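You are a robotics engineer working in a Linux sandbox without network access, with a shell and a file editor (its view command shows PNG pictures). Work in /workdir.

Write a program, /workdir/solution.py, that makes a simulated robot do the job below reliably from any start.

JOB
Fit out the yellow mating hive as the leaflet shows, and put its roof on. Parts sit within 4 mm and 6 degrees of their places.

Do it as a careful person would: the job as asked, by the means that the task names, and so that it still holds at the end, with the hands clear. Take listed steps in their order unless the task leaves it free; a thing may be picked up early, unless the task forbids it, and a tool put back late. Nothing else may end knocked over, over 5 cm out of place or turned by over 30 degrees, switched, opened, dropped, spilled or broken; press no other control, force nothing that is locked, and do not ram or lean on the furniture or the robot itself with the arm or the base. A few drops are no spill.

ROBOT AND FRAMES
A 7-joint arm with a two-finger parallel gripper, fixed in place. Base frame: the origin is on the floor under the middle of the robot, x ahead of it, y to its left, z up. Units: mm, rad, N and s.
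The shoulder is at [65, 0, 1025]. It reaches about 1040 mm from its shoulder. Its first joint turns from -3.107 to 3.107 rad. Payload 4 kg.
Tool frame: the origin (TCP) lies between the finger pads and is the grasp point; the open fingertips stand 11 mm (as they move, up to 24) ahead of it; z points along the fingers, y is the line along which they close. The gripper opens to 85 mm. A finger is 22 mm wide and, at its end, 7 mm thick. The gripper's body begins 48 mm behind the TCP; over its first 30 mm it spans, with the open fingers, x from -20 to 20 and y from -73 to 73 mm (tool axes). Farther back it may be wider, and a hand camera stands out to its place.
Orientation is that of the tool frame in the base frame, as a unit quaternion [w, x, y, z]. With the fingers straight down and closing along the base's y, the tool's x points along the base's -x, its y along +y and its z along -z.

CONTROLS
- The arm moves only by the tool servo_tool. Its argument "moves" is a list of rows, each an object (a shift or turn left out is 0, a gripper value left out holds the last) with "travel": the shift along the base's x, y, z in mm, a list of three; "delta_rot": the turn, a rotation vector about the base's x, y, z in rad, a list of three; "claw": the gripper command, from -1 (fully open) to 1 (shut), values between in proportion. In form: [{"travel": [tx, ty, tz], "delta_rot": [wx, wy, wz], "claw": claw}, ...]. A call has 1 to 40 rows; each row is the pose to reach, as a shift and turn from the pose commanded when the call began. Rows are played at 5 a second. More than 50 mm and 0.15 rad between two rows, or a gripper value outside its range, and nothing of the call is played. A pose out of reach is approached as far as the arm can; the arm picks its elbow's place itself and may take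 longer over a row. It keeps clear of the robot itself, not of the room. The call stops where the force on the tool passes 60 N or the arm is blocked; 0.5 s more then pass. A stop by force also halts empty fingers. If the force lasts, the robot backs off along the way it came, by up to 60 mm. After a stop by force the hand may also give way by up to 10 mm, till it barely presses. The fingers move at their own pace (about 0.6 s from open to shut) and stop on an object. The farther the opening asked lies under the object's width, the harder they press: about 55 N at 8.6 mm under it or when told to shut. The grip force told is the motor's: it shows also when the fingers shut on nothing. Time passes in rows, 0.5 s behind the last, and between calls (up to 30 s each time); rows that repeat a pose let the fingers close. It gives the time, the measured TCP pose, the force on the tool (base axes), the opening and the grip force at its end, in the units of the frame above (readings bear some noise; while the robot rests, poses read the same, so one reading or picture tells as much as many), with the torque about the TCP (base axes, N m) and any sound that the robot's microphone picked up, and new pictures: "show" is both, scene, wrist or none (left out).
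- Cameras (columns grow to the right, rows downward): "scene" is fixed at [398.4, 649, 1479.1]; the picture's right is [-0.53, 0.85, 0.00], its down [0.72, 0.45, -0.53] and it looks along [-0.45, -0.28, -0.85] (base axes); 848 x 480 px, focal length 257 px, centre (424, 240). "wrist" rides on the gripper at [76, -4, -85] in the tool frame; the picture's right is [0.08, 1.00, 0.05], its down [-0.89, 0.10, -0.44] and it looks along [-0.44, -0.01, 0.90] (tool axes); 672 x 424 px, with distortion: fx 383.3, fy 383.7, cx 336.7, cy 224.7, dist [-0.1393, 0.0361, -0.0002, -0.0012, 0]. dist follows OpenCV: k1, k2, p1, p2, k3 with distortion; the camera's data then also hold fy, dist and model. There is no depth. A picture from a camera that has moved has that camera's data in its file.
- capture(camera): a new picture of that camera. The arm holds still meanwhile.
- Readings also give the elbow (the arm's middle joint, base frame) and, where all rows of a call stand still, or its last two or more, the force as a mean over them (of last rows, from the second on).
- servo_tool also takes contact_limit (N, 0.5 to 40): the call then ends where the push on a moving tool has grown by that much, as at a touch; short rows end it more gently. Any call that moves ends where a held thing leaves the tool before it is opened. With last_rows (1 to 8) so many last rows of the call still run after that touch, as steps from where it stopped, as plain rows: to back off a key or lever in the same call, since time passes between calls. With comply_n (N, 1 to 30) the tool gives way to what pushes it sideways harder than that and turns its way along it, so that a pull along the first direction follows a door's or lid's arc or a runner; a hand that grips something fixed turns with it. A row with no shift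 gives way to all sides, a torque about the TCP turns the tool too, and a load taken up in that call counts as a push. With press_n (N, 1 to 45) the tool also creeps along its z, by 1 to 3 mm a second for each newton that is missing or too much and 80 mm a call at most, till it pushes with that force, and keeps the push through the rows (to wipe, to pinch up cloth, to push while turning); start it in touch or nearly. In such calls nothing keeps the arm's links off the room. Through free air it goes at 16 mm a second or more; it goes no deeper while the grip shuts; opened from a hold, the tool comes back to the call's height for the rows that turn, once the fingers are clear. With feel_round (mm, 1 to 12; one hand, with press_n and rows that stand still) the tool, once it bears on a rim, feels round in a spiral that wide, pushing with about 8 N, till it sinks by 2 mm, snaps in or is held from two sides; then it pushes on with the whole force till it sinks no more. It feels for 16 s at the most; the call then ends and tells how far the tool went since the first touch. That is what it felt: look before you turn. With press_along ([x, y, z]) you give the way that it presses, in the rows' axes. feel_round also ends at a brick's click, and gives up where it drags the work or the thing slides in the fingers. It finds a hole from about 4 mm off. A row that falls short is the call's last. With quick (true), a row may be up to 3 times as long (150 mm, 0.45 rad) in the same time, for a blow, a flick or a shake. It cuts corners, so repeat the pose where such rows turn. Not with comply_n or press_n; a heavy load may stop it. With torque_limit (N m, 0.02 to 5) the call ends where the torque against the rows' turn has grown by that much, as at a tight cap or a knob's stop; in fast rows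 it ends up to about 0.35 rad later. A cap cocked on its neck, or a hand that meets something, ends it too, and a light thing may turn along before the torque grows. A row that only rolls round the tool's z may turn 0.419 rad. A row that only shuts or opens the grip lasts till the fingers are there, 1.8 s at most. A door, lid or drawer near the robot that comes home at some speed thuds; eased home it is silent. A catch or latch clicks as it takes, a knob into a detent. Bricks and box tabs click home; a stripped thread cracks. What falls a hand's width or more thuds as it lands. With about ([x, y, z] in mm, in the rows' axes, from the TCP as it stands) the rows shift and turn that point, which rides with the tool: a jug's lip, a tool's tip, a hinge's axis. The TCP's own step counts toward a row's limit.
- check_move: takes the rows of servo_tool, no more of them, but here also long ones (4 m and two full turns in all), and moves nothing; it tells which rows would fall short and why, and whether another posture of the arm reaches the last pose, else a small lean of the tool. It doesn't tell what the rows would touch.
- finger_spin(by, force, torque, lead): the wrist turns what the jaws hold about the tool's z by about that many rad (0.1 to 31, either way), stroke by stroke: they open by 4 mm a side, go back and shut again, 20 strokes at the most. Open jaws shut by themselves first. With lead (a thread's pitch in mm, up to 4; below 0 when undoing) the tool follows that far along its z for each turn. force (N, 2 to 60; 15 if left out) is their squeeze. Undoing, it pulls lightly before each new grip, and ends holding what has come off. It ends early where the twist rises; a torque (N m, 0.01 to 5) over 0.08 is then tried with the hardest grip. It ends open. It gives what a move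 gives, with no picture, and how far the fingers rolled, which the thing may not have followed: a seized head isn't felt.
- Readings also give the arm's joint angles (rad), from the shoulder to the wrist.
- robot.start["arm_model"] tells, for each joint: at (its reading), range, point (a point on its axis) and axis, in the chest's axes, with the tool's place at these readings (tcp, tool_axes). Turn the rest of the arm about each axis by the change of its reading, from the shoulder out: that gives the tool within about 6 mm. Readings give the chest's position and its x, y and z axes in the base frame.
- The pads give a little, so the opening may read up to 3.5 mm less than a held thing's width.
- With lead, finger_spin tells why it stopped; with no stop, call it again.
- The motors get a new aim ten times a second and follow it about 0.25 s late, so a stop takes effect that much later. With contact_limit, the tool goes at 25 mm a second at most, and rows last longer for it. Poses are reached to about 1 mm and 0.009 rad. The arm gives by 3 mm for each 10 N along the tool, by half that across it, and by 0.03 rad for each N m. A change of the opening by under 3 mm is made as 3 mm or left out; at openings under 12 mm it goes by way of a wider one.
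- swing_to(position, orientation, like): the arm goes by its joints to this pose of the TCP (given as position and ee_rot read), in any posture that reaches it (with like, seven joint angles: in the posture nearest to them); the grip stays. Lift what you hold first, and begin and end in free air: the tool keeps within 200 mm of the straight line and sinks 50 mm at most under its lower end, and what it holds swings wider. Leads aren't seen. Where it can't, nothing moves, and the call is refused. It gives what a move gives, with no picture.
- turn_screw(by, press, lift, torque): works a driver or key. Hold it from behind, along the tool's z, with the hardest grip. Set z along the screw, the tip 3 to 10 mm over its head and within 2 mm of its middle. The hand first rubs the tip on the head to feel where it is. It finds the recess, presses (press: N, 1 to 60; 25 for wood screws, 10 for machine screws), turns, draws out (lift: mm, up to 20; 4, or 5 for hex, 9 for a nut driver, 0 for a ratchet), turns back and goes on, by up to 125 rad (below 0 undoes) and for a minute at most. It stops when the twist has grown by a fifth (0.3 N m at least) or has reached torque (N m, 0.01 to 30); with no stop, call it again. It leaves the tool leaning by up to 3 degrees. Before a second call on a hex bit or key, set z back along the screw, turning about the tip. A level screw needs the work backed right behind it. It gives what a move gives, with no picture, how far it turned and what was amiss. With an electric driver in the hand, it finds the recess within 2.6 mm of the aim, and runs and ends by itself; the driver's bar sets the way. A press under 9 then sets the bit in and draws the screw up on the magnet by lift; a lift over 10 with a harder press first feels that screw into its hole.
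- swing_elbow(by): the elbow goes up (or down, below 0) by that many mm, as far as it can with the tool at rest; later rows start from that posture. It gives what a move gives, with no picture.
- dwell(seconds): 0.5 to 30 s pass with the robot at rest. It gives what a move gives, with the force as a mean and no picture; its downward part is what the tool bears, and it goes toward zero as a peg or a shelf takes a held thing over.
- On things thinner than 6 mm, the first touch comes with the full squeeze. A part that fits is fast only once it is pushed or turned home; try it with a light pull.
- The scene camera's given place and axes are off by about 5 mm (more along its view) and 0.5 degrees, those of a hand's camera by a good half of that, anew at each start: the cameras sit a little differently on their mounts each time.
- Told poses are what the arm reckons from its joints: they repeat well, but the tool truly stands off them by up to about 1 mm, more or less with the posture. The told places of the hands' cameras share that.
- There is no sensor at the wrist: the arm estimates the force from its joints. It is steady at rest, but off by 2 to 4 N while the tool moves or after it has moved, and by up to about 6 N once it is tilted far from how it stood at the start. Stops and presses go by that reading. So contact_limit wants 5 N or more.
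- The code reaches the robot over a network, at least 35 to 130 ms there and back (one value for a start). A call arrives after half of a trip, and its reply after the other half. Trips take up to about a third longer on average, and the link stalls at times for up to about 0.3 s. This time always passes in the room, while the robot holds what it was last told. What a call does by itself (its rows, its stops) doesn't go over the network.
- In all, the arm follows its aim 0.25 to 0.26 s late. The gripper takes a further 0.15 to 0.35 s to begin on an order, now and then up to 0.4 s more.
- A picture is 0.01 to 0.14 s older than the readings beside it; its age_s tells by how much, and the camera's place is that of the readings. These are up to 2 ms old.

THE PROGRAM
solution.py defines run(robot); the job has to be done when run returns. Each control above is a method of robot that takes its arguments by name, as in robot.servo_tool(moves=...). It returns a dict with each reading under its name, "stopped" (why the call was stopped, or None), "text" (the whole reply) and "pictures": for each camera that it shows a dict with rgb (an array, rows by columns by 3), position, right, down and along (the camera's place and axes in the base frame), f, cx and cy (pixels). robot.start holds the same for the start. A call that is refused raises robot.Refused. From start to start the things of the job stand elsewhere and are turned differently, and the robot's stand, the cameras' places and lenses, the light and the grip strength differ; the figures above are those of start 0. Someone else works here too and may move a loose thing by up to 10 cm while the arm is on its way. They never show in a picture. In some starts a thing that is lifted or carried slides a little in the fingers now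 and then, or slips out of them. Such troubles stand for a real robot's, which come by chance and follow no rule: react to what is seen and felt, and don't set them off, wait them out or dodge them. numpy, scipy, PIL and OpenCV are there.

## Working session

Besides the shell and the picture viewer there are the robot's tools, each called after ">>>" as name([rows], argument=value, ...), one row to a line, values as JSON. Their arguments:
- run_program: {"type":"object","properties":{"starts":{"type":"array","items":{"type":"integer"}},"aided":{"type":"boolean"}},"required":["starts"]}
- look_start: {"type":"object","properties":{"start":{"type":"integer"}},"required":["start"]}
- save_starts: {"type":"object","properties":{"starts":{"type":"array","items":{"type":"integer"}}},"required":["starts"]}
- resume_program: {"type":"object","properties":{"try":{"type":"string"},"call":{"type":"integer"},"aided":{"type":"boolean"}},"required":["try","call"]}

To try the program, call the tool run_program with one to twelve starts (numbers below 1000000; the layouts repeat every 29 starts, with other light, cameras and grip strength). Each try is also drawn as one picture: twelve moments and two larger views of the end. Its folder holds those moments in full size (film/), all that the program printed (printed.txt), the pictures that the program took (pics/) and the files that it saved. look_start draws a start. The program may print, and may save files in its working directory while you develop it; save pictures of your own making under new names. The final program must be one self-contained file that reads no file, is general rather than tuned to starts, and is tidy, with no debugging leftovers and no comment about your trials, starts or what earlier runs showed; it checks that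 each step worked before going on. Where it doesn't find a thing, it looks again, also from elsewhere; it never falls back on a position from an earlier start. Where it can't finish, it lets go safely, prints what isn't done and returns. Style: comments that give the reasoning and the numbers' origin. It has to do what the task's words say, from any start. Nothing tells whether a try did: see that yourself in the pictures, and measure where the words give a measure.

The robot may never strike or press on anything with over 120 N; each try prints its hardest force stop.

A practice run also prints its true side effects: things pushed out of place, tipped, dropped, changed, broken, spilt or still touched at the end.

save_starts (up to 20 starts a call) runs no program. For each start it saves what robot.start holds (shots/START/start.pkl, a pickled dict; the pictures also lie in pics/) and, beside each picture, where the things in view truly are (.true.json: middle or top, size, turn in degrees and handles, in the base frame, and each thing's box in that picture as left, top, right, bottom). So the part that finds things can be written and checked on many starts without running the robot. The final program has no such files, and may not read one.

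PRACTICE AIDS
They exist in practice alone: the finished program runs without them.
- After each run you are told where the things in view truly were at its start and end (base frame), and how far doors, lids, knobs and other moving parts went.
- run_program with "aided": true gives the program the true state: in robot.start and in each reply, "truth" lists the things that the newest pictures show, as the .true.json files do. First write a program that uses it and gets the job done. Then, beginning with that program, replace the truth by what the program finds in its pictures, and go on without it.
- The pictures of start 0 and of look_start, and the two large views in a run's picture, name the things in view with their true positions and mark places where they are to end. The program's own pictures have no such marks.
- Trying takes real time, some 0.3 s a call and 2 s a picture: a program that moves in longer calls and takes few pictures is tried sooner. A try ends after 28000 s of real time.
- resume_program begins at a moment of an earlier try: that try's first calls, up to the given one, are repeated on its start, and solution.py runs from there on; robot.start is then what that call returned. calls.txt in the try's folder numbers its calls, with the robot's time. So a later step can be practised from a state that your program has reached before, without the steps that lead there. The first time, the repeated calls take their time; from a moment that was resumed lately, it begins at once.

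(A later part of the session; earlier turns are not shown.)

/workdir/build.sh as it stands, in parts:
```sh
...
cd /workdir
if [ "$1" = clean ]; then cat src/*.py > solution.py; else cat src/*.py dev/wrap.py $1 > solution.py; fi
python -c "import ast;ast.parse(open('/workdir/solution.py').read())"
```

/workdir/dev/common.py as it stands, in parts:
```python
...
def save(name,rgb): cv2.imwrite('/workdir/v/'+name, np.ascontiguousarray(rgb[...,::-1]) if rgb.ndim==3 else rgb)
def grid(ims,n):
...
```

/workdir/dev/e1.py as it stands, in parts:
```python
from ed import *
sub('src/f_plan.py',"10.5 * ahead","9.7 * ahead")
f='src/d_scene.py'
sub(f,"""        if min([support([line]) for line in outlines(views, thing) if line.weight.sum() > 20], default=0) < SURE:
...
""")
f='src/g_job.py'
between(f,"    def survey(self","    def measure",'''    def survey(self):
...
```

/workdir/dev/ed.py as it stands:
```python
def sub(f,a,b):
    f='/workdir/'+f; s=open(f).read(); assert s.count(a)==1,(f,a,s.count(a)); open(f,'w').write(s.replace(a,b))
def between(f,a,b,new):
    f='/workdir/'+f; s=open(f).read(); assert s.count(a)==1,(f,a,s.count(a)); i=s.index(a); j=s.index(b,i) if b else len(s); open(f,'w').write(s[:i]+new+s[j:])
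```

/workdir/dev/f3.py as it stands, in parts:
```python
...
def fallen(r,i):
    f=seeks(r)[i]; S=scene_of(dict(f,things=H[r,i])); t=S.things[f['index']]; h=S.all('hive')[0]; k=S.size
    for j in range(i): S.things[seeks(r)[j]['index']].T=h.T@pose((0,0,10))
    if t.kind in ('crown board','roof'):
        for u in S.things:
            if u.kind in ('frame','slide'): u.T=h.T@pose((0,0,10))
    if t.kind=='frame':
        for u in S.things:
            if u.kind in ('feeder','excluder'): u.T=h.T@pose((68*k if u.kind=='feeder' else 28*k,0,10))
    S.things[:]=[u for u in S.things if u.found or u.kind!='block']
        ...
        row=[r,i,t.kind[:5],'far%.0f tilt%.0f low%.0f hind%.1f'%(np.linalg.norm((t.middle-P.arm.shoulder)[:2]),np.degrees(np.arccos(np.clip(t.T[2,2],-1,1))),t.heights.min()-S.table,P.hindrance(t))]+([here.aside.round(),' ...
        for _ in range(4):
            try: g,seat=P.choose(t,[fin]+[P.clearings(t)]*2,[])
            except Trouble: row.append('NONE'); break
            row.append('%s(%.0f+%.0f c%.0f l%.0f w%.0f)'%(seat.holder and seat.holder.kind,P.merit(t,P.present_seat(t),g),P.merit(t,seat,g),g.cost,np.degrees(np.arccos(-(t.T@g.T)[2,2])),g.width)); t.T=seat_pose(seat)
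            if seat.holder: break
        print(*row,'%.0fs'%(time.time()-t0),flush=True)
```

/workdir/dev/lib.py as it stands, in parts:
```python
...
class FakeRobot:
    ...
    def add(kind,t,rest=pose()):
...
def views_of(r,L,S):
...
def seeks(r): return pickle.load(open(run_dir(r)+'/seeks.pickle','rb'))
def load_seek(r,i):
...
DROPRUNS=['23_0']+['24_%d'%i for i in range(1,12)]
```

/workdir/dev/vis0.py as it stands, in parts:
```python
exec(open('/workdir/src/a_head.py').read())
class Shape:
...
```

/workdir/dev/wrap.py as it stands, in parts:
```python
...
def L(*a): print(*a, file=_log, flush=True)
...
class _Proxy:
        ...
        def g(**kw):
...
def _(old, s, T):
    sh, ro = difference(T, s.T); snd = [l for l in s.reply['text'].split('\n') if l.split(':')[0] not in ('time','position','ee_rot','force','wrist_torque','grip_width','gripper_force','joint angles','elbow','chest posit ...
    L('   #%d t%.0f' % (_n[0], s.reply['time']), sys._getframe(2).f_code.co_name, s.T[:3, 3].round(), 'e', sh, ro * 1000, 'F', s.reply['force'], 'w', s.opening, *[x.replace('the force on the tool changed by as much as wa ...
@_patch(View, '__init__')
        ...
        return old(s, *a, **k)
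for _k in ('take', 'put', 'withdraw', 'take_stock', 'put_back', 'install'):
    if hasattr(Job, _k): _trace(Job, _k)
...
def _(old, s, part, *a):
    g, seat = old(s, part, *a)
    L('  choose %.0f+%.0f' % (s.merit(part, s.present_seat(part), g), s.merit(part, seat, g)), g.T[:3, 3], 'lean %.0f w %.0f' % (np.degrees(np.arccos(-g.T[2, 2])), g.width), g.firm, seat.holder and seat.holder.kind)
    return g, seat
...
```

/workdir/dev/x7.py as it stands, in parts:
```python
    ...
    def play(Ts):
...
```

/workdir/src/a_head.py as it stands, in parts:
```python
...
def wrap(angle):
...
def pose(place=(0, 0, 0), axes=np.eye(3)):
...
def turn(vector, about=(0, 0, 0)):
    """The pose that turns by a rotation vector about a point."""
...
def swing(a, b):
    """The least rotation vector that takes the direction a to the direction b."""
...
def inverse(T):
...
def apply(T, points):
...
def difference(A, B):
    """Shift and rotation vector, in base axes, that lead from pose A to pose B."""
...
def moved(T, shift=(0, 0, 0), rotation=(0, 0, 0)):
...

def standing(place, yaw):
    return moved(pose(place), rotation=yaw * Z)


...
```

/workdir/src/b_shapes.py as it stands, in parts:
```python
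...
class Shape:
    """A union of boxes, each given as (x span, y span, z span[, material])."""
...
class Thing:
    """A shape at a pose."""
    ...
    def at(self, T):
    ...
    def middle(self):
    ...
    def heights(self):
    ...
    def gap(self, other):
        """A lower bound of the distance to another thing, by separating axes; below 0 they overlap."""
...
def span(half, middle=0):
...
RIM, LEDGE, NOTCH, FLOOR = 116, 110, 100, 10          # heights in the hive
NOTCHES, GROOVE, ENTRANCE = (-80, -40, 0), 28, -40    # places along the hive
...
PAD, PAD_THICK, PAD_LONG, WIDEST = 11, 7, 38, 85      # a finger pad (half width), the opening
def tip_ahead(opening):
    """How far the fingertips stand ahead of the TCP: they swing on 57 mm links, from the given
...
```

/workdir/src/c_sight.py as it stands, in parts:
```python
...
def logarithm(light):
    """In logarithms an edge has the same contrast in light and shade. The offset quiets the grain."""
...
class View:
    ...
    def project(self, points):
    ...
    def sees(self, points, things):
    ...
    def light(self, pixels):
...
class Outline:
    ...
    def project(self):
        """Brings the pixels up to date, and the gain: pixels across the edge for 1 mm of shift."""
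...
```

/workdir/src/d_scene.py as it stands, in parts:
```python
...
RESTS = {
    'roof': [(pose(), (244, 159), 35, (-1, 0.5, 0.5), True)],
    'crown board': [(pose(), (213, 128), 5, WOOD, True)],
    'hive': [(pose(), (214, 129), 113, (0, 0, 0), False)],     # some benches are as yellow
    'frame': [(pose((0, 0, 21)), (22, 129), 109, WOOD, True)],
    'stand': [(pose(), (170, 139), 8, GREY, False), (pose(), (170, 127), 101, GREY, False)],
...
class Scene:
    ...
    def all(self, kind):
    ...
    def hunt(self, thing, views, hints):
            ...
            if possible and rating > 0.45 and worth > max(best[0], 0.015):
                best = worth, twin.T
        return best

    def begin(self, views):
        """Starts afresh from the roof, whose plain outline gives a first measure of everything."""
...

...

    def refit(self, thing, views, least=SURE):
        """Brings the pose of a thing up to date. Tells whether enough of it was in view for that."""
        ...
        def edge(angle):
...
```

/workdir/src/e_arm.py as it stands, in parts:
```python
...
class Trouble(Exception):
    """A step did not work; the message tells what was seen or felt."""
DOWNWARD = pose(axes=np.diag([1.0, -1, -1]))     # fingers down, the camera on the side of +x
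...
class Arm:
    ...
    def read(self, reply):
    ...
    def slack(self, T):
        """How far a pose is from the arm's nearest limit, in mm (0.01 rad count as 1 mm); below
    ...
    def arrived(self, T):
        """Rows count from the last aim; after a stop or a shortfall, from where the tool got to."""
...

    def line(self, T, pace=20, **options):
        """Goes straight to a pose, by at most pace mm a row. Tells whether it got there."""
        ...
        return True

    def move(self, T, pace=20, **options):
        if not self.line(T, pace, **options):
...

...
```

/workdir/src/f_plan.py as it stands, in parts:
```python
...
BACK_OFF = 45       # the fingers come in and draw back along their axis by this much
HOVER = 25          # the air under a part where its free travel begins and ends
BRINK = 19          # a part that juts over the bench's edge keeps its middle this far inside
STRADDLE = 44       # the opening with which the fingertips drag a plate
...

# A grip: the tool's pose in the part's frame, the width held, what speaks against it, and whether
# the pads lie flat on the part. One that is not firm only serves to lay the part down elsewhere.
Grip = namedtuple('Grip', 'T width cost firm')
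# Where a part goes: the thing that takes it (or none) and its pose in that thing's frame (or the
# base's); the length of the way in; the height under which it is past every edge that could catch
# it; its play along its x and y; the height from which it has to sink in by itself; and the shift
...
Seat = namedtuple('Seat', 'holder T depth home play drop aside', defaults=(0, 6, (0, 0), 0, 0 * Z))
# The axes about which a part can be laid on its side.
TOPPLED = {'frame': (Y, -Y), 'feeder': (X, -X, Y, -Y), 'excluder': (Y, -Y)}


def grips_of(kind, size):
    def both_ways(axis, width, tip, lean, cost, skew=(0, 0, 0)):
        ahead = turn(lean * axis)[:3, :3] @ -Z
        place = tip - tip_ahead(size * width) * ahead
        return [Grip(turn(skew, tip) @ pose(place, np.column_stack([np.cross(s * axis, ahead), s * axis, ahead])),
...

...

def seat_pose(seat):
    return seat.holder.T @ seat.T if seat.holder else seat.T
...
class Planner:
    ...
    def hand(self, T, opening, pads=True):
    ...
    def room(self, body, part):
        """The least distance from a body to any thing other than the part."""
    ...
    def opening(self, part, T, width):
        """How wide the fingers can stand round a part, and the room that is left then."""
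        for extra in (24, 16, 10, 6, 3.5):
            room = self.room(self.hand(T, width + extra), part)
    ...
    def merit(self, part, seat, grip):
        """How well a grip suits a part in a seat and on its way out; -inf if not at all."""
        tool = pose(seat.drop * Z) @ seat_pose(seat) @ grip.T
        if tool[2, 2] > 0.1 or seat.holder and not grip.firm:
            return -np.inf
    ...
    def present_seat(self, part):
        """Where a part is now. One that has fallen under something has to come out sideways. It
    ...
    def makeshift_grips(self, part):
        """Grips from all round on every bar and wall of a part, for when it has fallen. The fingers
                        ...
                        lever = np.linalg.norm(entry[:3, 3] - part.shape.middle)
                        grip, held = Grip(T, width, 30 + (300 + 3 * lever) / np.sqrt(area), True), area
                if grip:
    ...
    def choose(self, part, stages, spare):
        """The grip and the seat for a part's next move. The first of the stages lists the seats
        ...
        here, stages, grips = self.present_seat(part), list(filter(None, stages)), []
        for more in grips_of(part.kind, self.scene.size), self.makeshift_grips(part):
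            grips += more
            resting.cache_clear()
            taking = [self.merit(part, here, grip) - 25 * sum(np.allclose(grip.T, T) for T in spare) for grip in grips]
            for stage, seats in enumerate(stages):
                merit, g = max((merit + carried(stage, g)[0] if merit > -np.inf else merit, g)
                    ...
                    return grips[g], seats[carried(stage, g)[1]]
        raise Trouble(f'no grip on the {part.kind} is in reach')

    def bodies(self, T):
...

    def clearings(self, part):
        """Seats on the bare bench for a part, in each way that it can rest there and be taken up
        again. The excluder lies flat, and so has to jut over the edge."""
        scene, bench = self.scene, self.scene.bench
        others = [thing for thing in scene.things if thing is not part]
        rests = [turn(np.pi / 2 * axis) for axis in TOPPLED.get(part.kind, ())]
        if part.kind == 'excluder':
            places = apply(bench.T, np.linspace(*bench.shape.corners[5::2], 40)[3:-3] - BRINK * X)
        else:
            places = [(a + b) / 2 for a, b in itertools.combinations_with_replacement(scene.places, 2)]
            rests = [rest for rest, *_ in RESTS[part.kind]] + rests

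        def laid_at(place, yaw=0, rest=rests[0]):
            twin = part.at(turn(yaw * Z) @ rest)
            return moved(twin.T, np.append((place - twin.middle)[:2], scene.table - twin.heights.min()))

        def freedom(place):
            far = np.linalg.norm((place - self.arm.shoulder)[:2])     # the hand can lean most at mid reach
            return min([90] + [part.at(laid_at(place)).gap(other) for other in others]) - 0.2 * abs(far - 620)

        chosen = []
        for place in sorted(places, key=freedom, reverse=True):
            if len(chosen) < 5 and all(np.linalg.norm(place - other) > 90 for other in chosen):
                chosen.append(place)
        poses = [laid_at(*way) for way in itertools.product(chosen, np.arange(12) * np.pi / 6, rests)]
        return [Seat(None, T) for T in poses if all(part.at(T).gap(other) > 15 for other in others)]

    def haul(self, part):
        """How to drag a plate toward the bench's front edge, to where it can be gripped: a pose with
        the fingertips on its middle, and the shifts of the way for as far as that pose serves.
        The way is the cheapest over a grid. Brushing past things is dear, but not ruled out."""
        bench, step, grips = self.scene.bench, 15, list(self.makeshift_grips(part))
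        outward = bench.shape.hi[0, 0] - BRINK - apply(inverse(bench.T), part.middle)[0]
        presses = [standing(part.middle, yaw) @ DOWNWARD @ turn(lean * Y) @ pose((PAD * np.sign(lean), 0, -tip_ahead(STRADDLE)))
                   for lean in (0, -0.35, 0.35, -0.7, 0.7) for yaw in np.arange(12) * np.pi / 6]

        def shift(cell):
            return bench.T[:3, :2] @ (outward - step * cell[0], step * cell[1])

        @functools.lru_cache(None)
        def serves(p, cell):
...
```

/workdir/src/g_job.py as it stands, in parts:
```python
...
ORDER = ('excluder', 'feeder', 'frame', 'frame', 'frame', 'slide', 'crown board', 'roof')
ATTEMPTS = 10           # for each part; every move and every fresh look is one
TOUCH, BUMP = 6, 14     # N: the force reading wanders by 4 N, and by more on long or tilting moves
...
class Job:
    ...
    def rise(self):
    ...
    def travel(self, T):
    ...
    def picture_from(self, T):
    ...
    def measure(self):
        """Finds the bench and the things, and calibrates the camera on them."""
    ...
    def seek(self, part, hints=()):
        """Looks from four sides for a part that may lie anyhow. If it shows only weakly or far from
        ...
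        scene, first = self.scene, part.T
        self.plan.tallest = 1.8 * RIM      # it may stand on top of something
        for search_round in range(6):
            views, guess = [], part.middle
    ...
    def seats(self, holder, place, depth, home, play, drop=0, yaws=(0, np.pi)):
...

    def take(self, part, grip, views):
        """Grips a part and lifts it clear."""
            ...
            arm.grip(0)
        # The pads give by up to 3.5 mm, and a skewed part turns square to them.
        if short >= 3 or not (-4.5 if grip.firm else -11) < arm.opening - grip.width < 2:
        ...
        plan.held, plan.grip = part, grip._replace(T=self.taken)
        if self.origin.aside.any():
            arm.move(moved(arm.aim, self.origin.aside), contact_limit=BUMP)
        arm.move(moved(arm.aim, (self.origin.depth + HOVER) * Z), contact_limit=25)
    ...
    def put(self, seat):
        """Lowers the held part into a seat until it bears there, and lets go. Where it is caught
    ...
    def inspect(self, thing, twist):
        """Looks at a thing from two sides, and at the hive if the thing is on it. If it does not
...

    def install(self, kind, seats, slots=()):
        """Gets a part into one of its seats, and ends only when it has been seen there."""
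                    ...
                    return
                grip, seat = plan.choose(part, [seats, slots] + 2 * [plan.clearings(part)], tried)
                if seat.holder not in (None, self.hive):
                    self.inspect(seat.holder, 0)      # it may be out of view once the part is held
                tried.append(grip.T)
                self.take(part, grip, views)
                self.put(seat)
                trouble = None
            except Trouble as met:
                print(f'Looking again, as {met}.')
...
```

View /workdir/v/a.png

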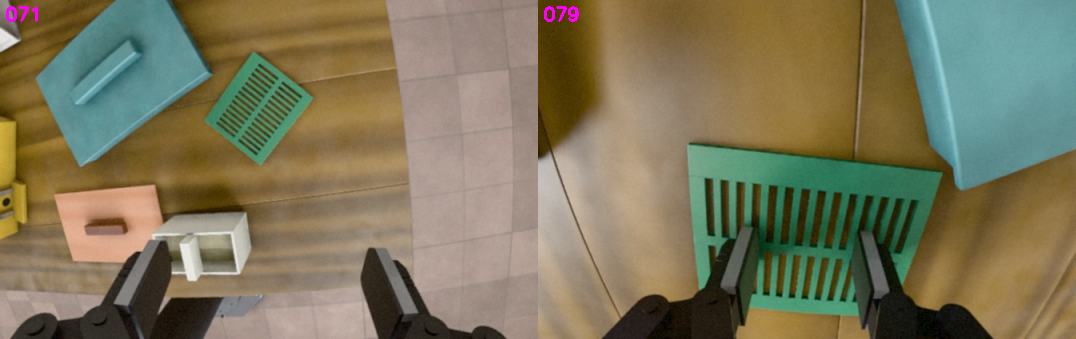

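```bash
cd /workdir/dev && export OMP_NUM_THREADS=1 && python - <<'E'
from ed import *
f='src/f_plan.py'
between(f,"# A grip: the tool's pose","# Where a part goes:",'''# A grip: the tool's pose in the part's frame, the width held, what speaks against it, and whether
# the pads lie flat on the part; one that is not firm only serves to lay the part down elsewhere.
# A scoop is the pose by which the grip is tilted and shifted while the fingers go round the part.
Grip = namedtuple('Grip', 'T width cost firm scoop', defaults=(True, None))
''')
between(f,"# The axes about which a part","\n\n\ndef grips_of","""# The axes about which a part can be laid on its side.
TOPPLED = {'frame': (Y, -Y), 'feeder': (X, -X, Y, -Y)}""")
sub(f,"""def seat_pose(seat):""",'''def scoops_of(part):
    """Grips on the excluder as it juts over the bench's edge, for where a level hand would meet
    the mast. The hand points downward; its lower pad passes 2.5 mm under the plate and tips it up."""
    half, _, top = part.shape.hi[0]
    tilts = (-0.7, -0.35, 0.35, 0.7) if part.kind == 'excluder' else ()
    for tilt, place, yaw in itertools.product(tilts, (0, -30, 30), (-np.pi / 2, np.pi / 2)):
        T = standing((0, place, top - 16 + tip_ahead(0)), yaw) @ DOWNWARD
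        scoop = turn(tilt * Y, top * Z) @ pose(np.sign(tilt) * (SPARE[0] / 2 - 2.5) * X)
        yield Grip(T, 2 * half, 60 + 40 * abs(tilt) + abs(place) / 2, scoop=scoop)


def entered(part, seat, grip):
    """The seat of a part as a grip meets it. A scoop meets it as if its far edge were sunk into
    the bench, and then shifts until that edge is where it really lies."""
    if grip.scoop is None:
        return seat
    sunk = part.at(seat.T @ grip.scoop)
    far_edge = part.shape.corners[sunk.heights.argmin()]
    return seat._replace(T=sunk.T, aside=apply(seat.T, far_edge) - apply(sunk.T, far_edge))


def seat_pose(seat):''')
sub(f,"""BRINK = 19 ""","""SPARE = (24, 16, 10, 6, 3.5)      # the fingers come in wider than a part by as much of this as there is room for
BRINK = 19 """)
sub(f,"for extra in (24, 16, 10, 6, 3.5):","for extra in SPARE:")
sub(f,"grip, held = Grip(T, width, 30 + (300 + 3 * lever) / np.sqrt(area), True), area","grip, held = Grip(T, width, 30 + (300 + 3 * lever) / np.sqrt(area)), area")
sub(f,"""        for more in grips_of(part.kind, self.scene.size), self.makeshift_grips(part):""","""        for more in grips_of(part.kind, self.scene.size), self.makeshift_grips(part), scoops_of(part):""")
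sub(f,"""            taking = [self.merit(part, here, grip) - 25 * sum(np.allclose(grip.T, T) for T in spare) for grip in grips]
""","""            taking = [self.merit(part, entered(part, here, grip), grip) - 25 * sum(np.allclose(grip.T, T) for T in spare)
                      for grip in grips]
""")
sub(f,"""        raise Trouble(f'no grip on the {part.kind} is in reach')
""","""        return None, None
""")
between(f,"    def clearings(self, part):",None,'''    def clearings(self, part):
        """Seats on the bare bench for a part, in each way that it can rest there and be taken up again."""
        places = [(a + b) / 2 for a, b in itertools.combinations_with_replacement(self.scene.places, 2)]
        rests = [rest for rest, *_ in RESTS[part.kind]] + [turn(np.pi / 2 * axis) for axis in TOPPLED.get(part.kind, ())]

        def laid_at(place, yaw=0, rest=rests[0]):
            twin = part.at(turn(yaw * Z) @ rest)
            return moved(twin.T, np.append((place - twin.middle)[:2], self.scene.table - twin.heights.min()))

        def freedom(place):
            far = np.linalg.norm((place - self.arm.shoulder)[:2])     # the hand can lean most at mid reach
            return min(self.room(part.at(laid_at(place)), part), 90) - 0.2 * abs(far - 620)

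        chosen = []
        for place in sorted(places, key=freedom, reverse=True):
            if len(chosen) < 5 and all(np.linalg.norm(place - other) > 90 for other in chosen):
                chosen.append(place)
        poses = [laid_at(*way) for way in itertools.product(chosen, np.arange(12) * np.pi / 6, rests)]
        return [Seat(None, T) for T in poses if self.room(part.at(T), part) > 15]

    def haul(self, part, seats):
        """How to drag a plate to a place at the bench's front edge from which it can go into a seat.
        The way is the cheapest over a grid of steps inward, along the edge and about the vertical.
        Gives the poses of the tool, fingertips on the plate, for as far as one touch serves."""
        bench, step, turns = self.scene.bench, 18, 24
        grips = [grip for grip in [*scoops_of(part), *self.makeshift_grips(part)]
                 if any(self.merit(part, seat, grip) > -np.inf for seat in seats)]
        face = part.T[:3, 0] * np.sign(part.T[2, 0])
        flat = moved(turn(swing(face, Z), part.middle) @ part.T, (self.scene.table + 1.5 - part.middle[2]) * Z)
        outward = bench.shape.hi[0, 0] - BRINK - apply(inverse(bench.T), part.middle)[0]
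        touches = list(itertools.product((0, -0.35, 0.35, -0.7, 0.7), range(turns)))

        def dragged(i, j, k):
            return pose(bench.T[:3, :2] @ (outward - step * i, step * j)) @ turn(2 * np.pi * k / turns * Z, part.middle)

        @functools.lru_cache(None)
        def tool(lean, *cell):
            T = (dragged(*cell) @ pose(part.middle) @ DOWNWARD @ turn(lean * Y)
                 @ pose((PAD * np.sign(lean), 0, -tip_ahead(STRADDLE))))
            free = all(self.arm.slack(U) > 3 and self.room(self.hand(U, STRADDLE), part) > 3 for U in (T, moved(T, 70 * Z)))
            return [T] if free else []

        @functools.lru_cache(None)
        def crowding(*cell):
            return max(10 - self.room(part.at(dragged(*cell) @ flat), part), 0)

        def in_reach(*cell):
            seat = Seat(None, dragged(*cell) @ flat)
            return any(self.merit(part, entered(part, seat, grip), grip) > -np.inf for grip in grips)

        queue, done = [(0, np.inf, [(max(round(outward / step), 0), 0, 0)])], set()
        while queue:
            cost, allowed, way = heapq.heappop(queue)
            i, j, k = way[-1]
            if i < 0 or (i, j, k % turns) in done or crowding(i, j, k % (turns // 2)) > allowed:
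                continue
            done.add((i, j, k % turns))
            plate = part.at(dragged(i, j, k) @ flat)
            along = apply(inverse(bench.T), plate.middle)[1] - bench.shape.middle[1]
            if abs(along) + plate.shape.radius > np.ptp(bench.shape.corners[:, 1]) / 2 or not any(
                    tool(lean, i, j, spin) for lean, spin in touches):
                continue
            # It has to be in reach even if it ends a little short and askew.
            if i == 0 and plate.T[:3, 2] @ bench.T[:3, 0] > 0.3 and in_reach(0.2, j, k - 0.4) and in_reach(0.2, j, k + 0.4):
                # A plate that is propped up will slide under the fingers, and is looked at again sooner.
                way = way[:12] if face[2] > 0.99 else [cell for cell in way[:5] if cell[0] >= min(way[0][0], 3)]
                return max((sum(itertools.takewhile(bool, (tool(lean, i, j, (k + spin) % turns)
                                                           for i, j, k in [(outward / step, 0, 0)] + way)), [])
                            for lean, spin in touches), key=len)
            # Brushing past a thing is dear, but allowed as long as it shifts that by 18 mm at most.
            crowded = crowding(i, j, k % (turns // 2))
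            for move in itertools.product((-1, 0, 1), repeat=3):
                heapq.heappush(queue, (cost + np.linalg.norm(move) * (1 + crowded) + move[0], max(crowded + 1, 28),
                                       way + [(i + move[0], j + move[1], k + move[2])]))
        return []
''')
sub('dev/f3.py',"""            try: g,seat=P.choose(t,[fin]+[P.clearings(t)]*2,[])
            except Trouble: row.append('NONE'); break
""","""            g,seat=P.choose(t,[fin]+[P.clearings(t)]*2*(t.kind!='excluder'),[])
            if not g:
                W=P.haul(t,fin) if t.kind=='excluder' else []
                if len(W)<2: row.append('NONE%d'%len(W)); break
                face=t.T[:3,0]*np.sign(t.T[2,0]); T0=moved(turn(swing(face,Z),t.middle)@t.T,(S.table+1.5-t.middle[2])*Z); TT=[w@inverse(W[0])@T0 for w in W]; t.T=TT[-1]; paths+=TT
                row.append('drag%d(l%.0f cut%.0f)'%(len(W),np.degrees(np.arccos(-W[0][2,2]-1e-9*np.sign(-W[0][2,2]))),min(P.room(t.at(T),t) for T in TT))); continue
""")
sub('dev/f3.py',"for _ in range(4):","paths=[t.T]\n        for _ in range(8):")
sub('dev/f3.py',"        print(*row,","        pickle.dump(paths,open('cache/path_%s_%d.pk'%(r,i),'wb')); print(*row,")
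E
(timeout 560 python f3.py "[1]" 0 > o0.txt 2>&1 & timeout 560 python f3.py "[1]" 1 > o1.txt 2>&1; wait); cat o0.txt o1.txt
```

```text
23_0 1 exclu far730 tilt88 low0 hind1.6 NONE0 1s
24_2 1 exclu far745 tilt179 low7 hind0.0 drag6(l20 cut36) drag11(l20 cut2) hive(-inf+-7 c103 l90 w3) 4s
24_4 1 exclu far721 tilt90 low1 hind0.0 drag4(l20 cut-1) drag12(l20 cut16) drag7(l0 cut13) hive(-inf+-10 c103 l90 w3) 4s
24_6 1 exclu far843 tilt90 low0 hind1.5 NONE0 1s
24_8 1 exclu far722 tilt90 low1 hind0.0 drag8(l20 cut16) drag5(l40 cut16) drag5(l40 cut17) drag11(l40 cut12) drag12(l40 cut10) hive(32+59 c30 l90 w3) 20s
24_10 1 exclu far761 tilt90 low0 hind0.0 drag13(l20 cut18) drag11(l20 cut10) hive(-inf+6 c88 l90 w3) 5s
24_1 1 exclu far603 tilt88 low1 hind8.2 [25.  0.  1.] 0.0 drag12(l20 cut-3) drag13(l20 cut-1) drag13(l20 cut17) drag6(l0 cut18) hive(-inf+8 c88 l90 w3) 23s
24_3 1 exclu far686 tilt91 low-0 hind11.5 [ -6. -10.   1.] 0.7 drag13(l0 cut-3) drag13(l40 cut9) drag13(l40 cut10) drag7(l20 cut35) hive(37+58 c30 l90 w3) 15s
24_5 1 exclu far728 tilt2 low6 hind0.0 hive(103+72 c22 l21 w3) 1s
24_7 1 exclu far637 tilt57 low-1 hind0.0 hive(-inf+-9 c103 l57 w3) 0s
24_9 1 exclu far685 tilt89 low1 hind0.0 drag4(l0 cut-3) drag6(l20 cut11) drag8(l40 cut10) drag8(l40 cut11) drag13(l40 cut12) drag12(l20 cut17) hive(-inf+5 c88 l90 w3) 35s
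24_11 1 exclu far633 tilt79 low10 hind0.0 drag4(l40 cut-3) NONE0 13s
```

```bash
cd /workdir/dev && export OMP_NUM_THREADS=1 && cat > g3.py <<'E'
from f3 import *
ims=[]
for r in ('23_0','24_6','24_11','24_2'):
    f,S0,t0,V=load_seek(r,1); S,P,t=fallen(r,1)
    for v in V:
        c=v.project(t.middle).astype(int); im=cv2.copyMakeBorder(gam(v.rgb),*[170]*4,0); c=np.clip(c,0,[671,423]); ims.append(lab(im[c[1]:c[1]+340,c[0]:c[0]+340].copy(),r))
    print(r,[(u.kind,round(t.gap(u))) for u in S.things if u is not t and t.gap(u)<40])
save('a.png',grid(ims,4))
E
python g3.py
```

```text
23_0 [('frame', 37), ('stand', 4), ('block', 21)]
24_6 [('leaflet', -4), ('hive', 18), ('slide', 6)]
24_11 [('roof', 1), ('stand', 0)]
24_2 []
```

View /workdir/v/a.png

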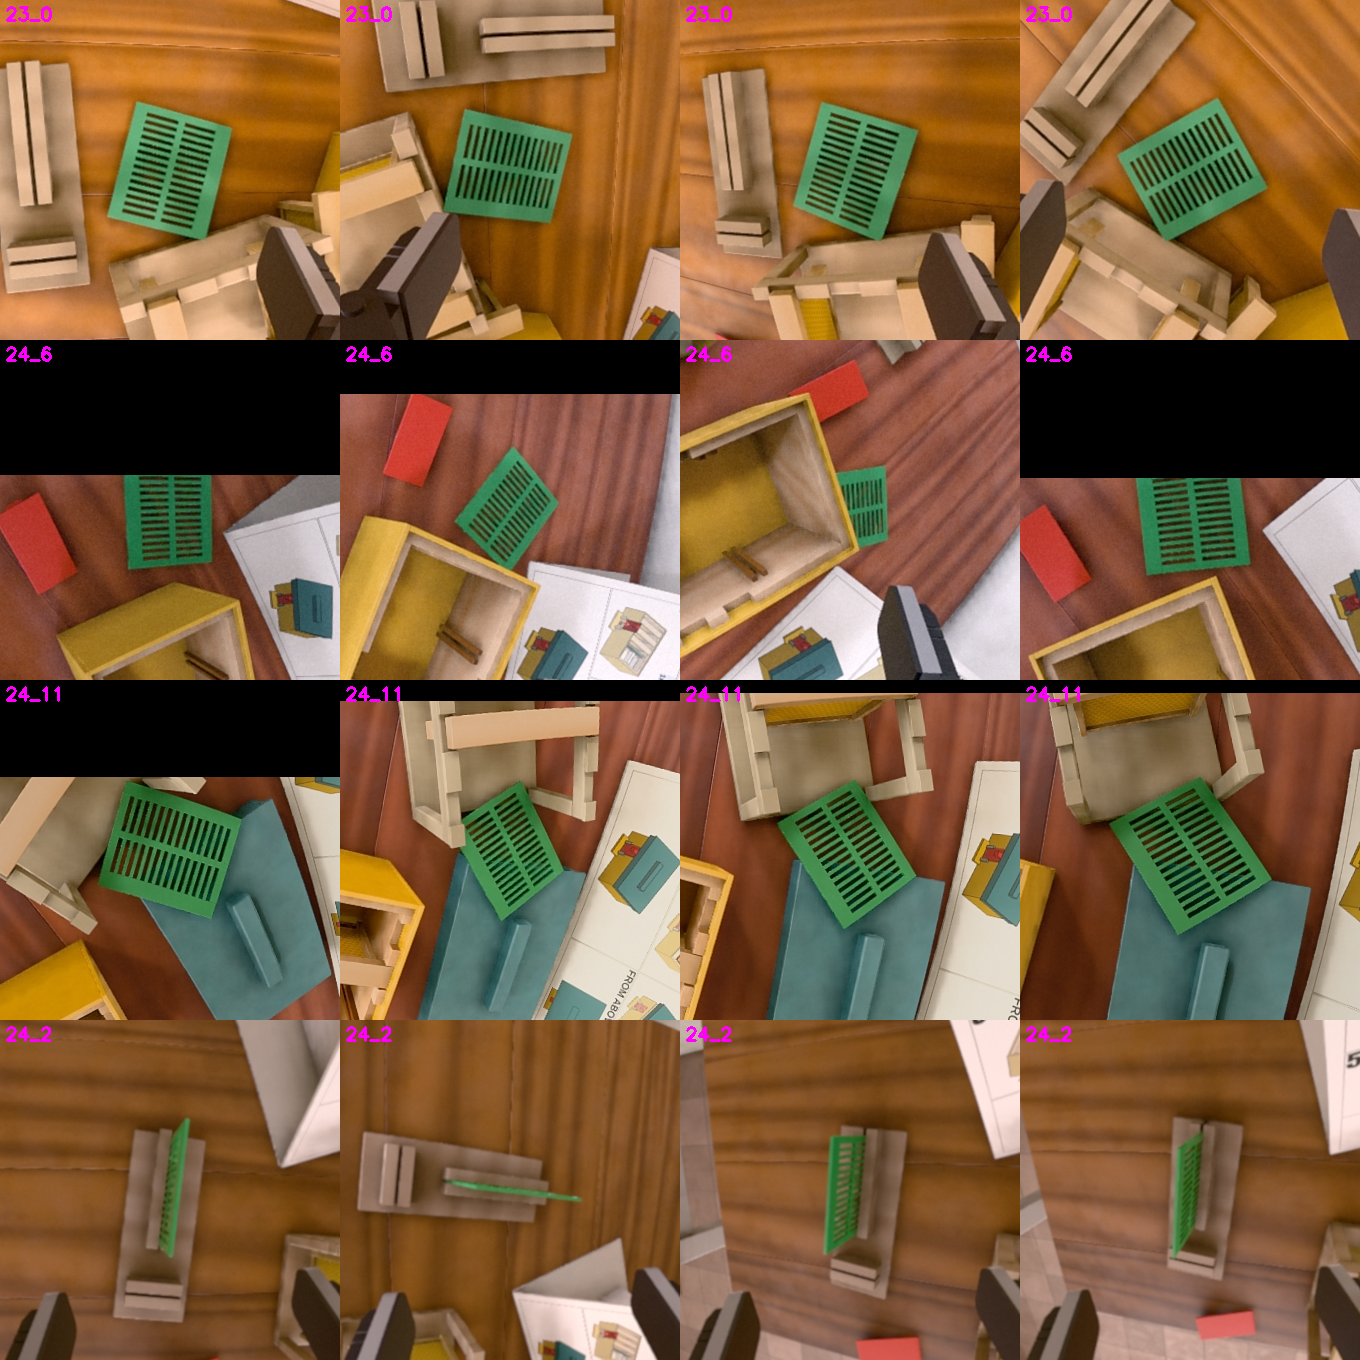

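```bash
cd /workdir/dev && export OMP_NUM_THREADS=1 && python - <<'E'
from ed import *
f='src/f_plan.py'
sub(f,"touches = list(itertools.product((0, -0.35, 0.35, -0.7, 0.7), range(turns)))","""touches = list(itertools.product(sorted(np.arange(-6, 7) * 0.15, key=abs), range(turns)))
        footprint = Shape([(span(40), *np.transpose([part.shape.lo[0], part.shape.hi[0]])[1:])])""")
sub(f,"return max(10 - self.room(part.at(dragged(*cell) @ flat), part), 0)","return max(10 - self.room(Thing(part.kind, footprint, dragged(*cell) @ flat), part), 0)")
sub(f,"free = all(self.arm.slack(U) > 3 and self.room(self.hand(U, STRADDLE), part) > 3 for","free = all(self.arm.slack(U) > 0 and self.room(self.hand(U, STRADDLE), part) > 1 for")
sub(f,"if tool[2, 2] > 0.1 or seat.holder and not grip.firm:","if tool[2, 2] > 0.1 or seat.aside[2] < 0 or seat.holder and not grip.firm:")
f='src/d_scene.py'
sub(f,"""                best = worth, twin.T
        return best
""","""                best = worth, self.top_up(twin, views) if thing.kind == 'excluder' else twin.T
        return best

    def top_up(self, plate, views):
        \"\"\"The excluder's outline is the same either way up, but not its slots: they run from 12 to
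        44 and from 50 to 81.5 mm. Gives the pose in which the ends that differ show as stripes.\"\"\"
        def stripes(view):
            x = 1.5 * np.sign(apply(inverse(plate.T), view.T[:3, 3])[0])
            points = apply(plate.T, [self.size * np.array([x, y, z]) for z in (13.7, 51.5, 83.3, 45.5) for y in range(-45, 45)])
            seen = view.sees(points, view.hand + [thing for thing in self.things if thing.kind != plate.kind])
            shade = logarithm(view.light(view.project(points).reshape(4, -1, 2)))
            return (1, 1, -1, -1) @ abs(shade[:, 2:] - shade[:, :-2]).sum(2) @ seen.reshape(4, -1).all(0)[1:-1]

        return plate.T if sum(map(stripes, views)) >= 0 else plate.T @ turn(np.pi * X, plate.shape.middle)
""")
sub('dev/f3.py',"    for j in range(i): S.things","""    if t.kind=='excluder':
        V=views_of(r,f['views'],S); T=S.top_up(t,V); assert np.allclose(T,S.top_up(t.at(T),V)); t.T=T
    for j in range(i): S.things""")
E
(timeout 560 python f3.py "[1]" 0 > o0.txt 2>&1 & timeout 560 python f3.py "[1]" 1 > o1.txt 2>&1; wait); cat o0.txt o1.txt
```

```text
23_0 1 exclu far730 tilt88 low0 hind1.6 drag3(l9 cut-2) drag13(l43 cut14) drag6(l52 cut9) drag2(l52 cut9) drag2(l52 cut9) drag2(l52 cut9) drag2(l52 cut9) drag2(l52 cut9) 56s
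24_2 1 exclu far745 tilt179 low7 hind0.0 drag6(l17 cut36) drag11(l9 cut2) hive(-inf+-7 c103 l90 w3) 6s
24_4 1 exclu far721 tilt90 low1 hind0.0 drag13(l9 cut-1) drag8(l0 cut10) hive(-inf+-10 c103 l90 w3) 4s
24_6 1 exclu far843 tilt90 low0 hind1.5 drag2(l34 cut-3) drag2(l34 cut-3) drag2(l34 cut-3) drag2(l34 cut-3) drag2(l34 cut-3) drag2(l34 cut-3) drag2(l34 cut-3) drag2(l34 cut-3) 26s
24_8 1 exclu far722 tilt90 low1 hind0.0 drag10(l26 cut10) drag13(l34 cut14) drag13(l43 cut10) drag5(l26 cut44) hive(32+59 c30 l90 w3) 19s
24_10 1 exclu far761 tilt90 low0 hind0.0 drag13(l17 cut18) drag11(l9 cut13) hive(-inf+-9 c103 l90 w3) 6s
24_1 1 exclu far603 tilt92 low1 hind8.2 [25.  0.  1.] 0.0 drag13(l0 cut-3) drag13(l17 cut-1) drag13(l17 cut17) drag8(l0 cut18) hive(-inf+8 c88 l90 w3) 23s
24_3 1 exclu far686 tilt91 low-0 hind11.5 [ -6. -10.   1.] 0.7 drag13(l0 cut-3) drag13(l43 cut9) drag13(l26 cut10) drag7(l9 cut35) hive(37+58 c30 l90 w3) 17s
24_5 1 exclu far728 tilt2 low6 hind0.0 hive(103+72 c22 l21 w3) 1s
24_7 1 exclu far637 tilt57 low-1 hind0.0 hive(-inf+-9 c103 l57 w3) 0s
24_9 1 exclu far685 tilt91 low1 hind0.0 drag6(l9 cut-3) drag9(l34 cut10) drag13(l43 cut10) drag13(l43 cut18) drag10(l9 cut45) hive(-inf+5 c88 l90 w3) 23s
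24_11 1 exclu far633 tilt79 low10 hind0.0 drag4(l9 cut-3) drag4(l0 cut-3) drag5(l0 cut-3) drag2(l0 cut-3) drag2(l0 cut-3) drag2(l0 cut-3) drag2(l0 cut-3) drag2(l0 cut-3) 65s
```

```bash
cd /workdir/dev && export OMP_NUM_THREADS=1 && python - <<'E'
from ed import *
f='src/f_plan.py'
between(f,"    def haul(self, part, seats):",None,'''
class Haul:
    """Plans how the fingertips drag a fallen plate to the bench's front edge, where it can be taken
    by its faces. A cell counts steps inward from the edge, along it, and about the vertical."""
    STEP, TURNS = 18, 24
    TOUCHES = list(itertools.product(sorted(np.arange(-6, 7) * 0.15, key=abs), range(TURNS)))     # the hand's lean and spin

    def __init__(self, plan, part, seats):
        self.plan, self.part, self.bench = plan, part, plan.scene.bench
        self.grips = [grip for grip in [*scoops_of(part), *plan.makeshift_grips(part)]
                      if any(plan.merit(part, seat, grip) > -np.inf for seat in seats)]
        self.tilt = swing(Z, part.T[:3, 0] * np.sign(part.T[2, 0]))
        self.flat = moved(turn(-self.tilt, part.middle) @ part.T, (plan.scene.table + 1.5 - part.middle[2]) * Z)
        self.start = (self.bench.shape.hi[0, 0] - BRINK - apply(inverse(self.bench.T), part.middle)[0]) / self.STEP, 0, 0
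        self.footprint = Shape([np.transpose([part.shape.lo[0] - 40 * X, part.shape.hi[0] + 40 * X])])
        self.touch, self.crowding = functools.lru_cache(None)(self.touch), functools.lru_cache(None)(self.crowding)

    def dragged(self, i, j, k):
        shift = self.bench.T[:3, :2] @ (self.start[0] - i, j) * self.STEP
        return pose(shift) @ turn(2 * np.pi * k / self.TURNS * Z, self.part.middle)

    def touch(self, lean, *cell):
        """The tool's pose with the fingertips on the plate in a cell, if that is free and in reach."""
        plan = self.plan
        T = (self.dragged(*cell) @ pose(self.part.middle) @ DOWNWARD @ turn(lean * Y)
             @ pose((PAD * np.sign(lean), 0, -tip_ahead(STRADDLE))))
        free = all(plan.arm.slack(U) > 0 and plan.room(plan.hand(U, STRADDLE), self.part) > 1 for U in (T, moved(T, 70 * Z)))
        return T if free else None

    def stretches(self, way):
        """For each touch, the tool's poses along a way for as far as it serves."""
        for lean, spin in self.TOUCHES:
            poses = (self.touch(lean, i, j, (k + spin) % self.TURNS) for i, j, k in way)
            yield list(itertools.takewhile(lambda T: T is not None, poses))

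    def crowding(self, *cell):
        """By how much the plate lacks 10 mm of air to other things and to the bench's ends."""
        plate = Thing(self.part.kind, self.footprint, self.dragged(*cell) @ self.flat)
        along = apply(inverse(self.bench.T) @ plate.T, plate.shape.corners)[:, 1]
        return 10 - min(10, self.plan.room(plate, self.part), along.min() - self.bench.shape.lo[0, 1],
                        self.bench.shape.hi[0, 1] - along.max())

    def offered(self, *cell):
        """Whether the plate can go from a cell into its seat."""
        seat = Seat(None, self.dragged(*cell) @ self.flat)
        return seat.T[:3, 2] @ self.bench.T[:3, 0] > 0.2 and any(
            self.plan.merit(self.part, entered(self.part, seat, grip), grip) > -np.inf for grip in self.grips)

    def cheapest_way(self):
        """Brushing past a thing is dear, and is allowed only if that shifts it by 18 mm at most.
        At the end the plate has to be in reach even if it arrives a little short and askew."""
        queue, done = [(0, np.inf, [self.start])], set()
        while queue:
            cost, allowed, way = heapq.heappop(queue)
            i, j, k = way[-1]
            if i < 0 < len(way) - 1 or way[-1] in done:
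                continue
            crowding = self.crowding(i, j, k % (self.TURNS // 2))
            if crowding > allowed or all(len(poses) < len(way[-2:]) for poses in self.stretches(way[:-3:-1])):
                continue
            if i == 0 and self.offered(0.2, j, k - 0.4) and self.offered(0.2, j, k + 0.4):
                return way
            done.add(way[-1])
            for move in itertools.product((-1, 0, 1), repeat=3):
                cell = round(i) + move[0], j + move[1], (k + move[2]) % self.TURNS
                onward = np.linalg.norm(move) * (1 + crowding) + move[0]      # the last term steers toward the edge
                heapq.heappush(queue, (cost + onward, max(crowding + 1, 28), way + [cell]))
        raise Trouble(f'the {self.part.kind} can be neither gripped nor dragged to the edge of the bench')

    def next_leg(self):
        """The tool's poses for as far as one touch serves. A plate that is propped up will slide
        under the fingers, so it goes only a short way, and not to the edge."""
        way = self.cheapest_way()[:13]
        if np.linalg.norm(self.tilt) > 0.15:
            way = [cell for cell in way[:6] if cell[0] >= min(self.start[0] - 1, 3)]
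        return max(self.stretches(way), key=len)
''')
sub('dev/f3.py',"W=P.haul(t,fin) if t.kind=='excluder' else []","""W=[]
                with contextlib.suppress(Trouble): W=Haul(P,t,fin).next_leg() if t.kind=='excluder' else []""")
f='src/d_scene.py'
between(f,"    def top_up(","    def begin(",'''    def top_up(self, plate, views):
        """The excluder's outline is the same either way up, but not its slots: they run from 12 to
        44 and from 50 to 81.5 mm. Gives the pose in which the ends that differ show as stripes."""
        stripes = 2 * plate.T[2, 2]      # where nothing tells, it has hardly turned over
        for view, height in itertools.product(views, (13.7, 51.5)):
            x = 1.5 * np.sign(apply(inverse(plate.T), view.T[:3, 3])[0])
            points = apply(plate.T, self.size * np.array([(x, y, z) for z in (height, 97 - height) for y in range(-45, 45)]))
            seen = view.sees(points, view.hand + [thing for thing in self.things if thing.kind != plate.kind])
            shade = logarithm(view.light(view.project(points).reshape(2, -1, 2)))
            stripes += (1, -1) @ abs(shade[:, 2:] - shade[:, :-2]).sum(2) @ seen.reshape(2, -1).all(0)[1:-1]
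        return plate.T if stripes > 0 else plate.T @ turn(np.pi * X, plate.shape.middle)

''')
E
cat > g4.py <<'E'
from f3 import *
import inspect,textwrap
exec(textwrap.dedent(open('/workdir/src/d_scene.py').read().split('    def top_up')[1].split('    def begin')[0].join(['    def tu',''])).replace('return plate.T if','return stripes, plate.T if'))
for r in DROPRUNS:
    S,P,t=fallen(r,1); V=views_of(r,seeks(r)[1]['views'],S); print(r,[round(tu(S,t,[v])[0]-2*t.T[2,2]) for v in V])
E
python g4.py; (timeout 500 python f3.py "[1]" 0 > o0.txt 2>&1 & timeout 500 python f3.py "[1]" 1 > o1.txt 2>&1; wait); cat o0.txt o1.txt
```

```text
23_0 [282, 241, 186, 268]
24_1 [171, 118, 156, 185]
24_2 [-26, -1, 26, 9]
24_3 [184, 25, 34, 20]
24_4 [156, 139, 115, 95]
24_5 [-6, 4, 5, 6]
24_6 [71, 78, 38, 134]
24_7 [80, 145, 237, 215]
24_8 [153, 141, 115, 107]
24_9 [189, 80, 158, 207]
24_10 [219, 182, 199, 259]
24_11 [256, 138, 186, 222]
23_0 1 exclu far730 tilt88 low0 hind1.6 drag3(l9 cut-2) drag5(l17 cut17) drag10(l43 cut10) drag5(l52 cut6) drag5(l52 cut-0) drag13(l52 cut15) drag10(l17 cut10) hive(12+57 c37 l90 w3) 73s
24_2 1 exclu far745 tilt179 low7 hind0.0 drag6(l17 cut36) drag9(l9 cut2) hive(-inf+-7 c103 l90 w3) 6s
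24_4 1 exclu far721 tilt90 low1 hind0.0 drag13(l9 cut0) drag6(l0 cut10) hive(-inf+-10 c103 l90 w3) 4s
24_6 1 exclu far843 tilt90 low0 hind1.5 drag6(l34 cut-3) drag13(l34 cut12) drag13(l17 cut32) hive(-inf+-28 c103 l90 w3) 9s
24_8 1 exclu far722 tilt90 low1 hind0.0 drag9(l26 cut16) drag3(l17 cut16) drag5(l26 cut11) drag7(l34 cut12) drag13(l34 cut18) drag2(l17 cut57) hive(32+59 c30 l90 w3) 44s
24_10 1 exclu far761 tilt90 low0 hind0.0 drag13(l17 cut21) drag9(l0 cut17) hive(-inf+-9 c103 l90 w3) 9s
24_1 1 exclu far603 tilt92 low1 hind8.2 [25.  0.  1.] 0.0 drag13(l0 cut-3) drag13(l17 cut-1) drag13(l17 cut17) drag5(l0 cut18) hive(-inf+8 c88 l90 w3) 27s
24_3 1 exclu far686 tilt91 low-0 hind11.5 [ -6. -10.   1.] 0.7 drag13(l9 cut-3) drag13(l26 cut9) drag13(l26 cut19) drag3(l9 cut42) hive(37+58 c30 l90 w3) 23s
24_5 1 exclu far728 tilt2 low6 hind0.0 hive(103+72 c22 l21 w3) 1s
24_7 1 exclu far637 tilt57 low-1 hind0.0 hive(-inf+-9 c103 l57 w3) 1s
24_9 1 exclu far685 tilt91 low1 hind0.0 drag6(l9 cut-3) drag13(l43 cut10) drag13(l43 cut14) drag13(l26 cut30) drag2(l0 cut55) hive(-36+-8 c74 l90 w3) 26s
24_11 1 exclu far633 tilt79 low10 hind0.0 drag4(l9 cut-3) drag2(l0 cut-3) drag4(l0 cut-3) drag3(l9 cut-3) drag6(l9 cut-3) drag11(l17 cut8) drag13(l26 cut13) drag9(l17 cut24) 76s
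```

```bash
cd /workdir/dev && export OMP_NUM_THREADS=1 && python - <<'E'
from ed import *
sub('src/d_scene.py',"stripes = 2 * plate.T[2, 2]      # where nothing tells, it has hardly turned over","stripes = 50 * plate.T[2, 2]      # a good view gives over 100; without one, it has hardly turned over")
f='src/e_arm.py'
between(f,"    def line(self","    def move(self",'''    def play(self, poses, **options):
        rows = [{'travel': shift.tolist(), 'delta_rot': rotation.tolist()}
                for shift, rotation in (difference(self.aim, T) for T in poses)]
        self.read(self.robot.servo_tool(moves=rows, **options))
        return self.arrived(poses[-1])

    def line(self, T, pace=20, **options):
        """Goes straight to a pose, by at most pace mm a row. Tells whether it got there."""
        start = self.aim
        shift, rotation = difference(start, T)
        count = int(max(np.linalg.norm(shift) / pace, np.linalg.norm(rotation) / 0.1)) + 1
        for poses in np.array_split(steps(start, T, count), (count + 39) // 40):
            if not self.play(poses, **options):
                if "on the row's line" in self.reply['text']:
                    share = difference(start, self.T)[0] @ shift / max(shift @ shift, 1)
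                    self.aim = moved(start, share * shift, share * rotation)
                return False
        return True

''')
sub('src/a_head.py',"def standing(",'''def steps(A, B, count):
    """Evenly spaced poses that lead from A to B."""
    shift, rotation = difference(A, B)
    return [moved(A, share * shift, share * rotation) for share in np.arange(1, count + 1) / count]


def standing(''')
import re
for f in ('src/a_head.py','src/e_arm.py'):
    s=open('/workdir/'+f).read(); open('/workdir/'+f,'w').write(s.replace('steps(','waypoints('))
f='src/g_job.py'
sub(f,"ATTEMPTS = 10 ","ATTEMPTS = 20 ")
between(f,"    def take(self","        # The pads give by",'''    def drag(self, part, seats):
        """Drags a plate that cannot be gripped a stretch toward the bench's edge."""
        arm, poses = self.arm, Haul(self.plan, part, seats).next_leg()
        arm.grip(STRADDLE)
        self.travel(moved(poses[0], 20 * Z))
        arm.line(moved(poses[0], -8 * Z), 1, contact_limit=TOUCH)
        # With 10 N on them the fingertips hold the plate better than the bench does.
        offset = pose(difference(poses[0], arm.aim)[0])
        arm.play([offset @ T for A, B in zip(poses[:1] + poses, poses) for T in waypoints(A, B, 3)],
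                 press_n=10, press_along=[0, 0, -1])
        part.T, arm.aim = arm.T @ inverse(poses[0]) @ part.T, arm.T
        arm.line(moved(arm.aim, 30 * Z), 5)
        arm.aim = arm.T
        self.rise()
        arm.grip(WIDEST)
        self.seek(part)

    def take(self, part, grip, views):
        """Grips a part and lifts it clear."""
        arm, plan, scooping = self.arm, self.plan, grip.scoop is not None
        goal = entered(part, Seat(None, part.T), grip).T @ grip.T
        opening = plan.opening(part, goal, grip.width)[0]
        arm.grip(opening)
        self.scene.refit(part, views + [self.picture_from(goal @ pose(-BACK_OFF * Z))])
        self.origin = entered(part, plan.present_seat(part), grip)
        goal = self.origin.T @ grip.T
        arm.move(goal @ pose(-0.7 * BACK_OFF * Z), contact_limit=BUMP)
        if arm.line(goal, 3, contact_limit=TOUCH) and scooping:
            arm.line(moved(goal, self.origin.aside), 3, contact_limit=BUMP)
        goal = moved(goal, scooping * self.origin.aside)
        short = np.linalg.norm(difference(arm.T, goal)[0])
        if short < 3:
            arm.grip(0)
''')
sub(f,"        if self.origin.aside.any():\n","        if self.origin.aside.any() and not scooping:\n")
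sub(f,"""                grip, seat = plan.choose(part, [seats, slots] + 2 * [plan.clearings(part)], tried)
                if seat.holder not in (None, self.hive):
                    self.inspect(seat.holder, 0)      # it may be out of view once the part is held
                tried.append(grip.T)
                self.take(part, grip, views)
                self.put(seat)
                trouble = None
""","""                self.advance(part, views, seats, slots, tried)
                trouble = None
""")
sub(f,"    def install(",'''    def advance(self, part, views, seats, slots, tried):
        """Makes one move that brings a part nearer to its seats."""
        plate = part.kind == 'excluder'      # it does not stand on the bare bench
        grip, seat = self.plan.choose(part, [seats, slots] + ([] if plate else 2 * [self.plan.clearings(part)]), tried)
        if grip:
            if seat.holder and not (seat.holder is self.hive and seat.holder.found):
                self.inspect(seat.holder, 0)      # it may be out of view once the part is held
            tried.append(grip.T)
            self.take(part, grip, views)
            self.put(seat)
        elif plate:
            self.drag(part, seats)
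        else:
            raise Trouble(f'no grip on the {part.kind} is in reach')

    def install(''')
sub(f,"""        self.plan.tallest = 1.8 * RIM      # it may stand on top of something
""","""        part.found, self.plan.tallest = False, 1.8 * RIM      # it may stand on top of something
""")
f='dev/wrap.py'
sub(f,"sys._getframe(2).f_code.co_name, s.T","sys._getframe(2).f_code.co_name[:4], s.T")
sub(f,"('take', 'put',","('drag', 'take', 'put',")
sub(f,"""    L('  choose %.0f+%.0f' % (s.merit(part, s.present_seat(part), g)""","""    if g: L('  choose %.0f+%.0f' % (s.merit(part, entered(part, s.present_seat(part), g), g)""")
sub(f,"g.firm, seat.holder and","g.firm if g.scoop is None else 'SCOOP%.0f' % g.cost, seat.holder and")
sub('dev/lg.sh',"'drag',","'DRAG',")
E
cat > x10.py <<'E'
def _run(robot):
    job = Job(robot); job.measure(); _DROPS['excluder'] = [_rng.uniform(0, 1) ** 1.2 * 300 + 20]
    job.install('excluder', job.seats(job.hive, (GROOVE, 0, FLOOR), RIM - FLOOR, 22, (1, 1.5))); print('OK')
E
cd .. && ./build.sh dev/x10.py
```

```text
(no output)
```

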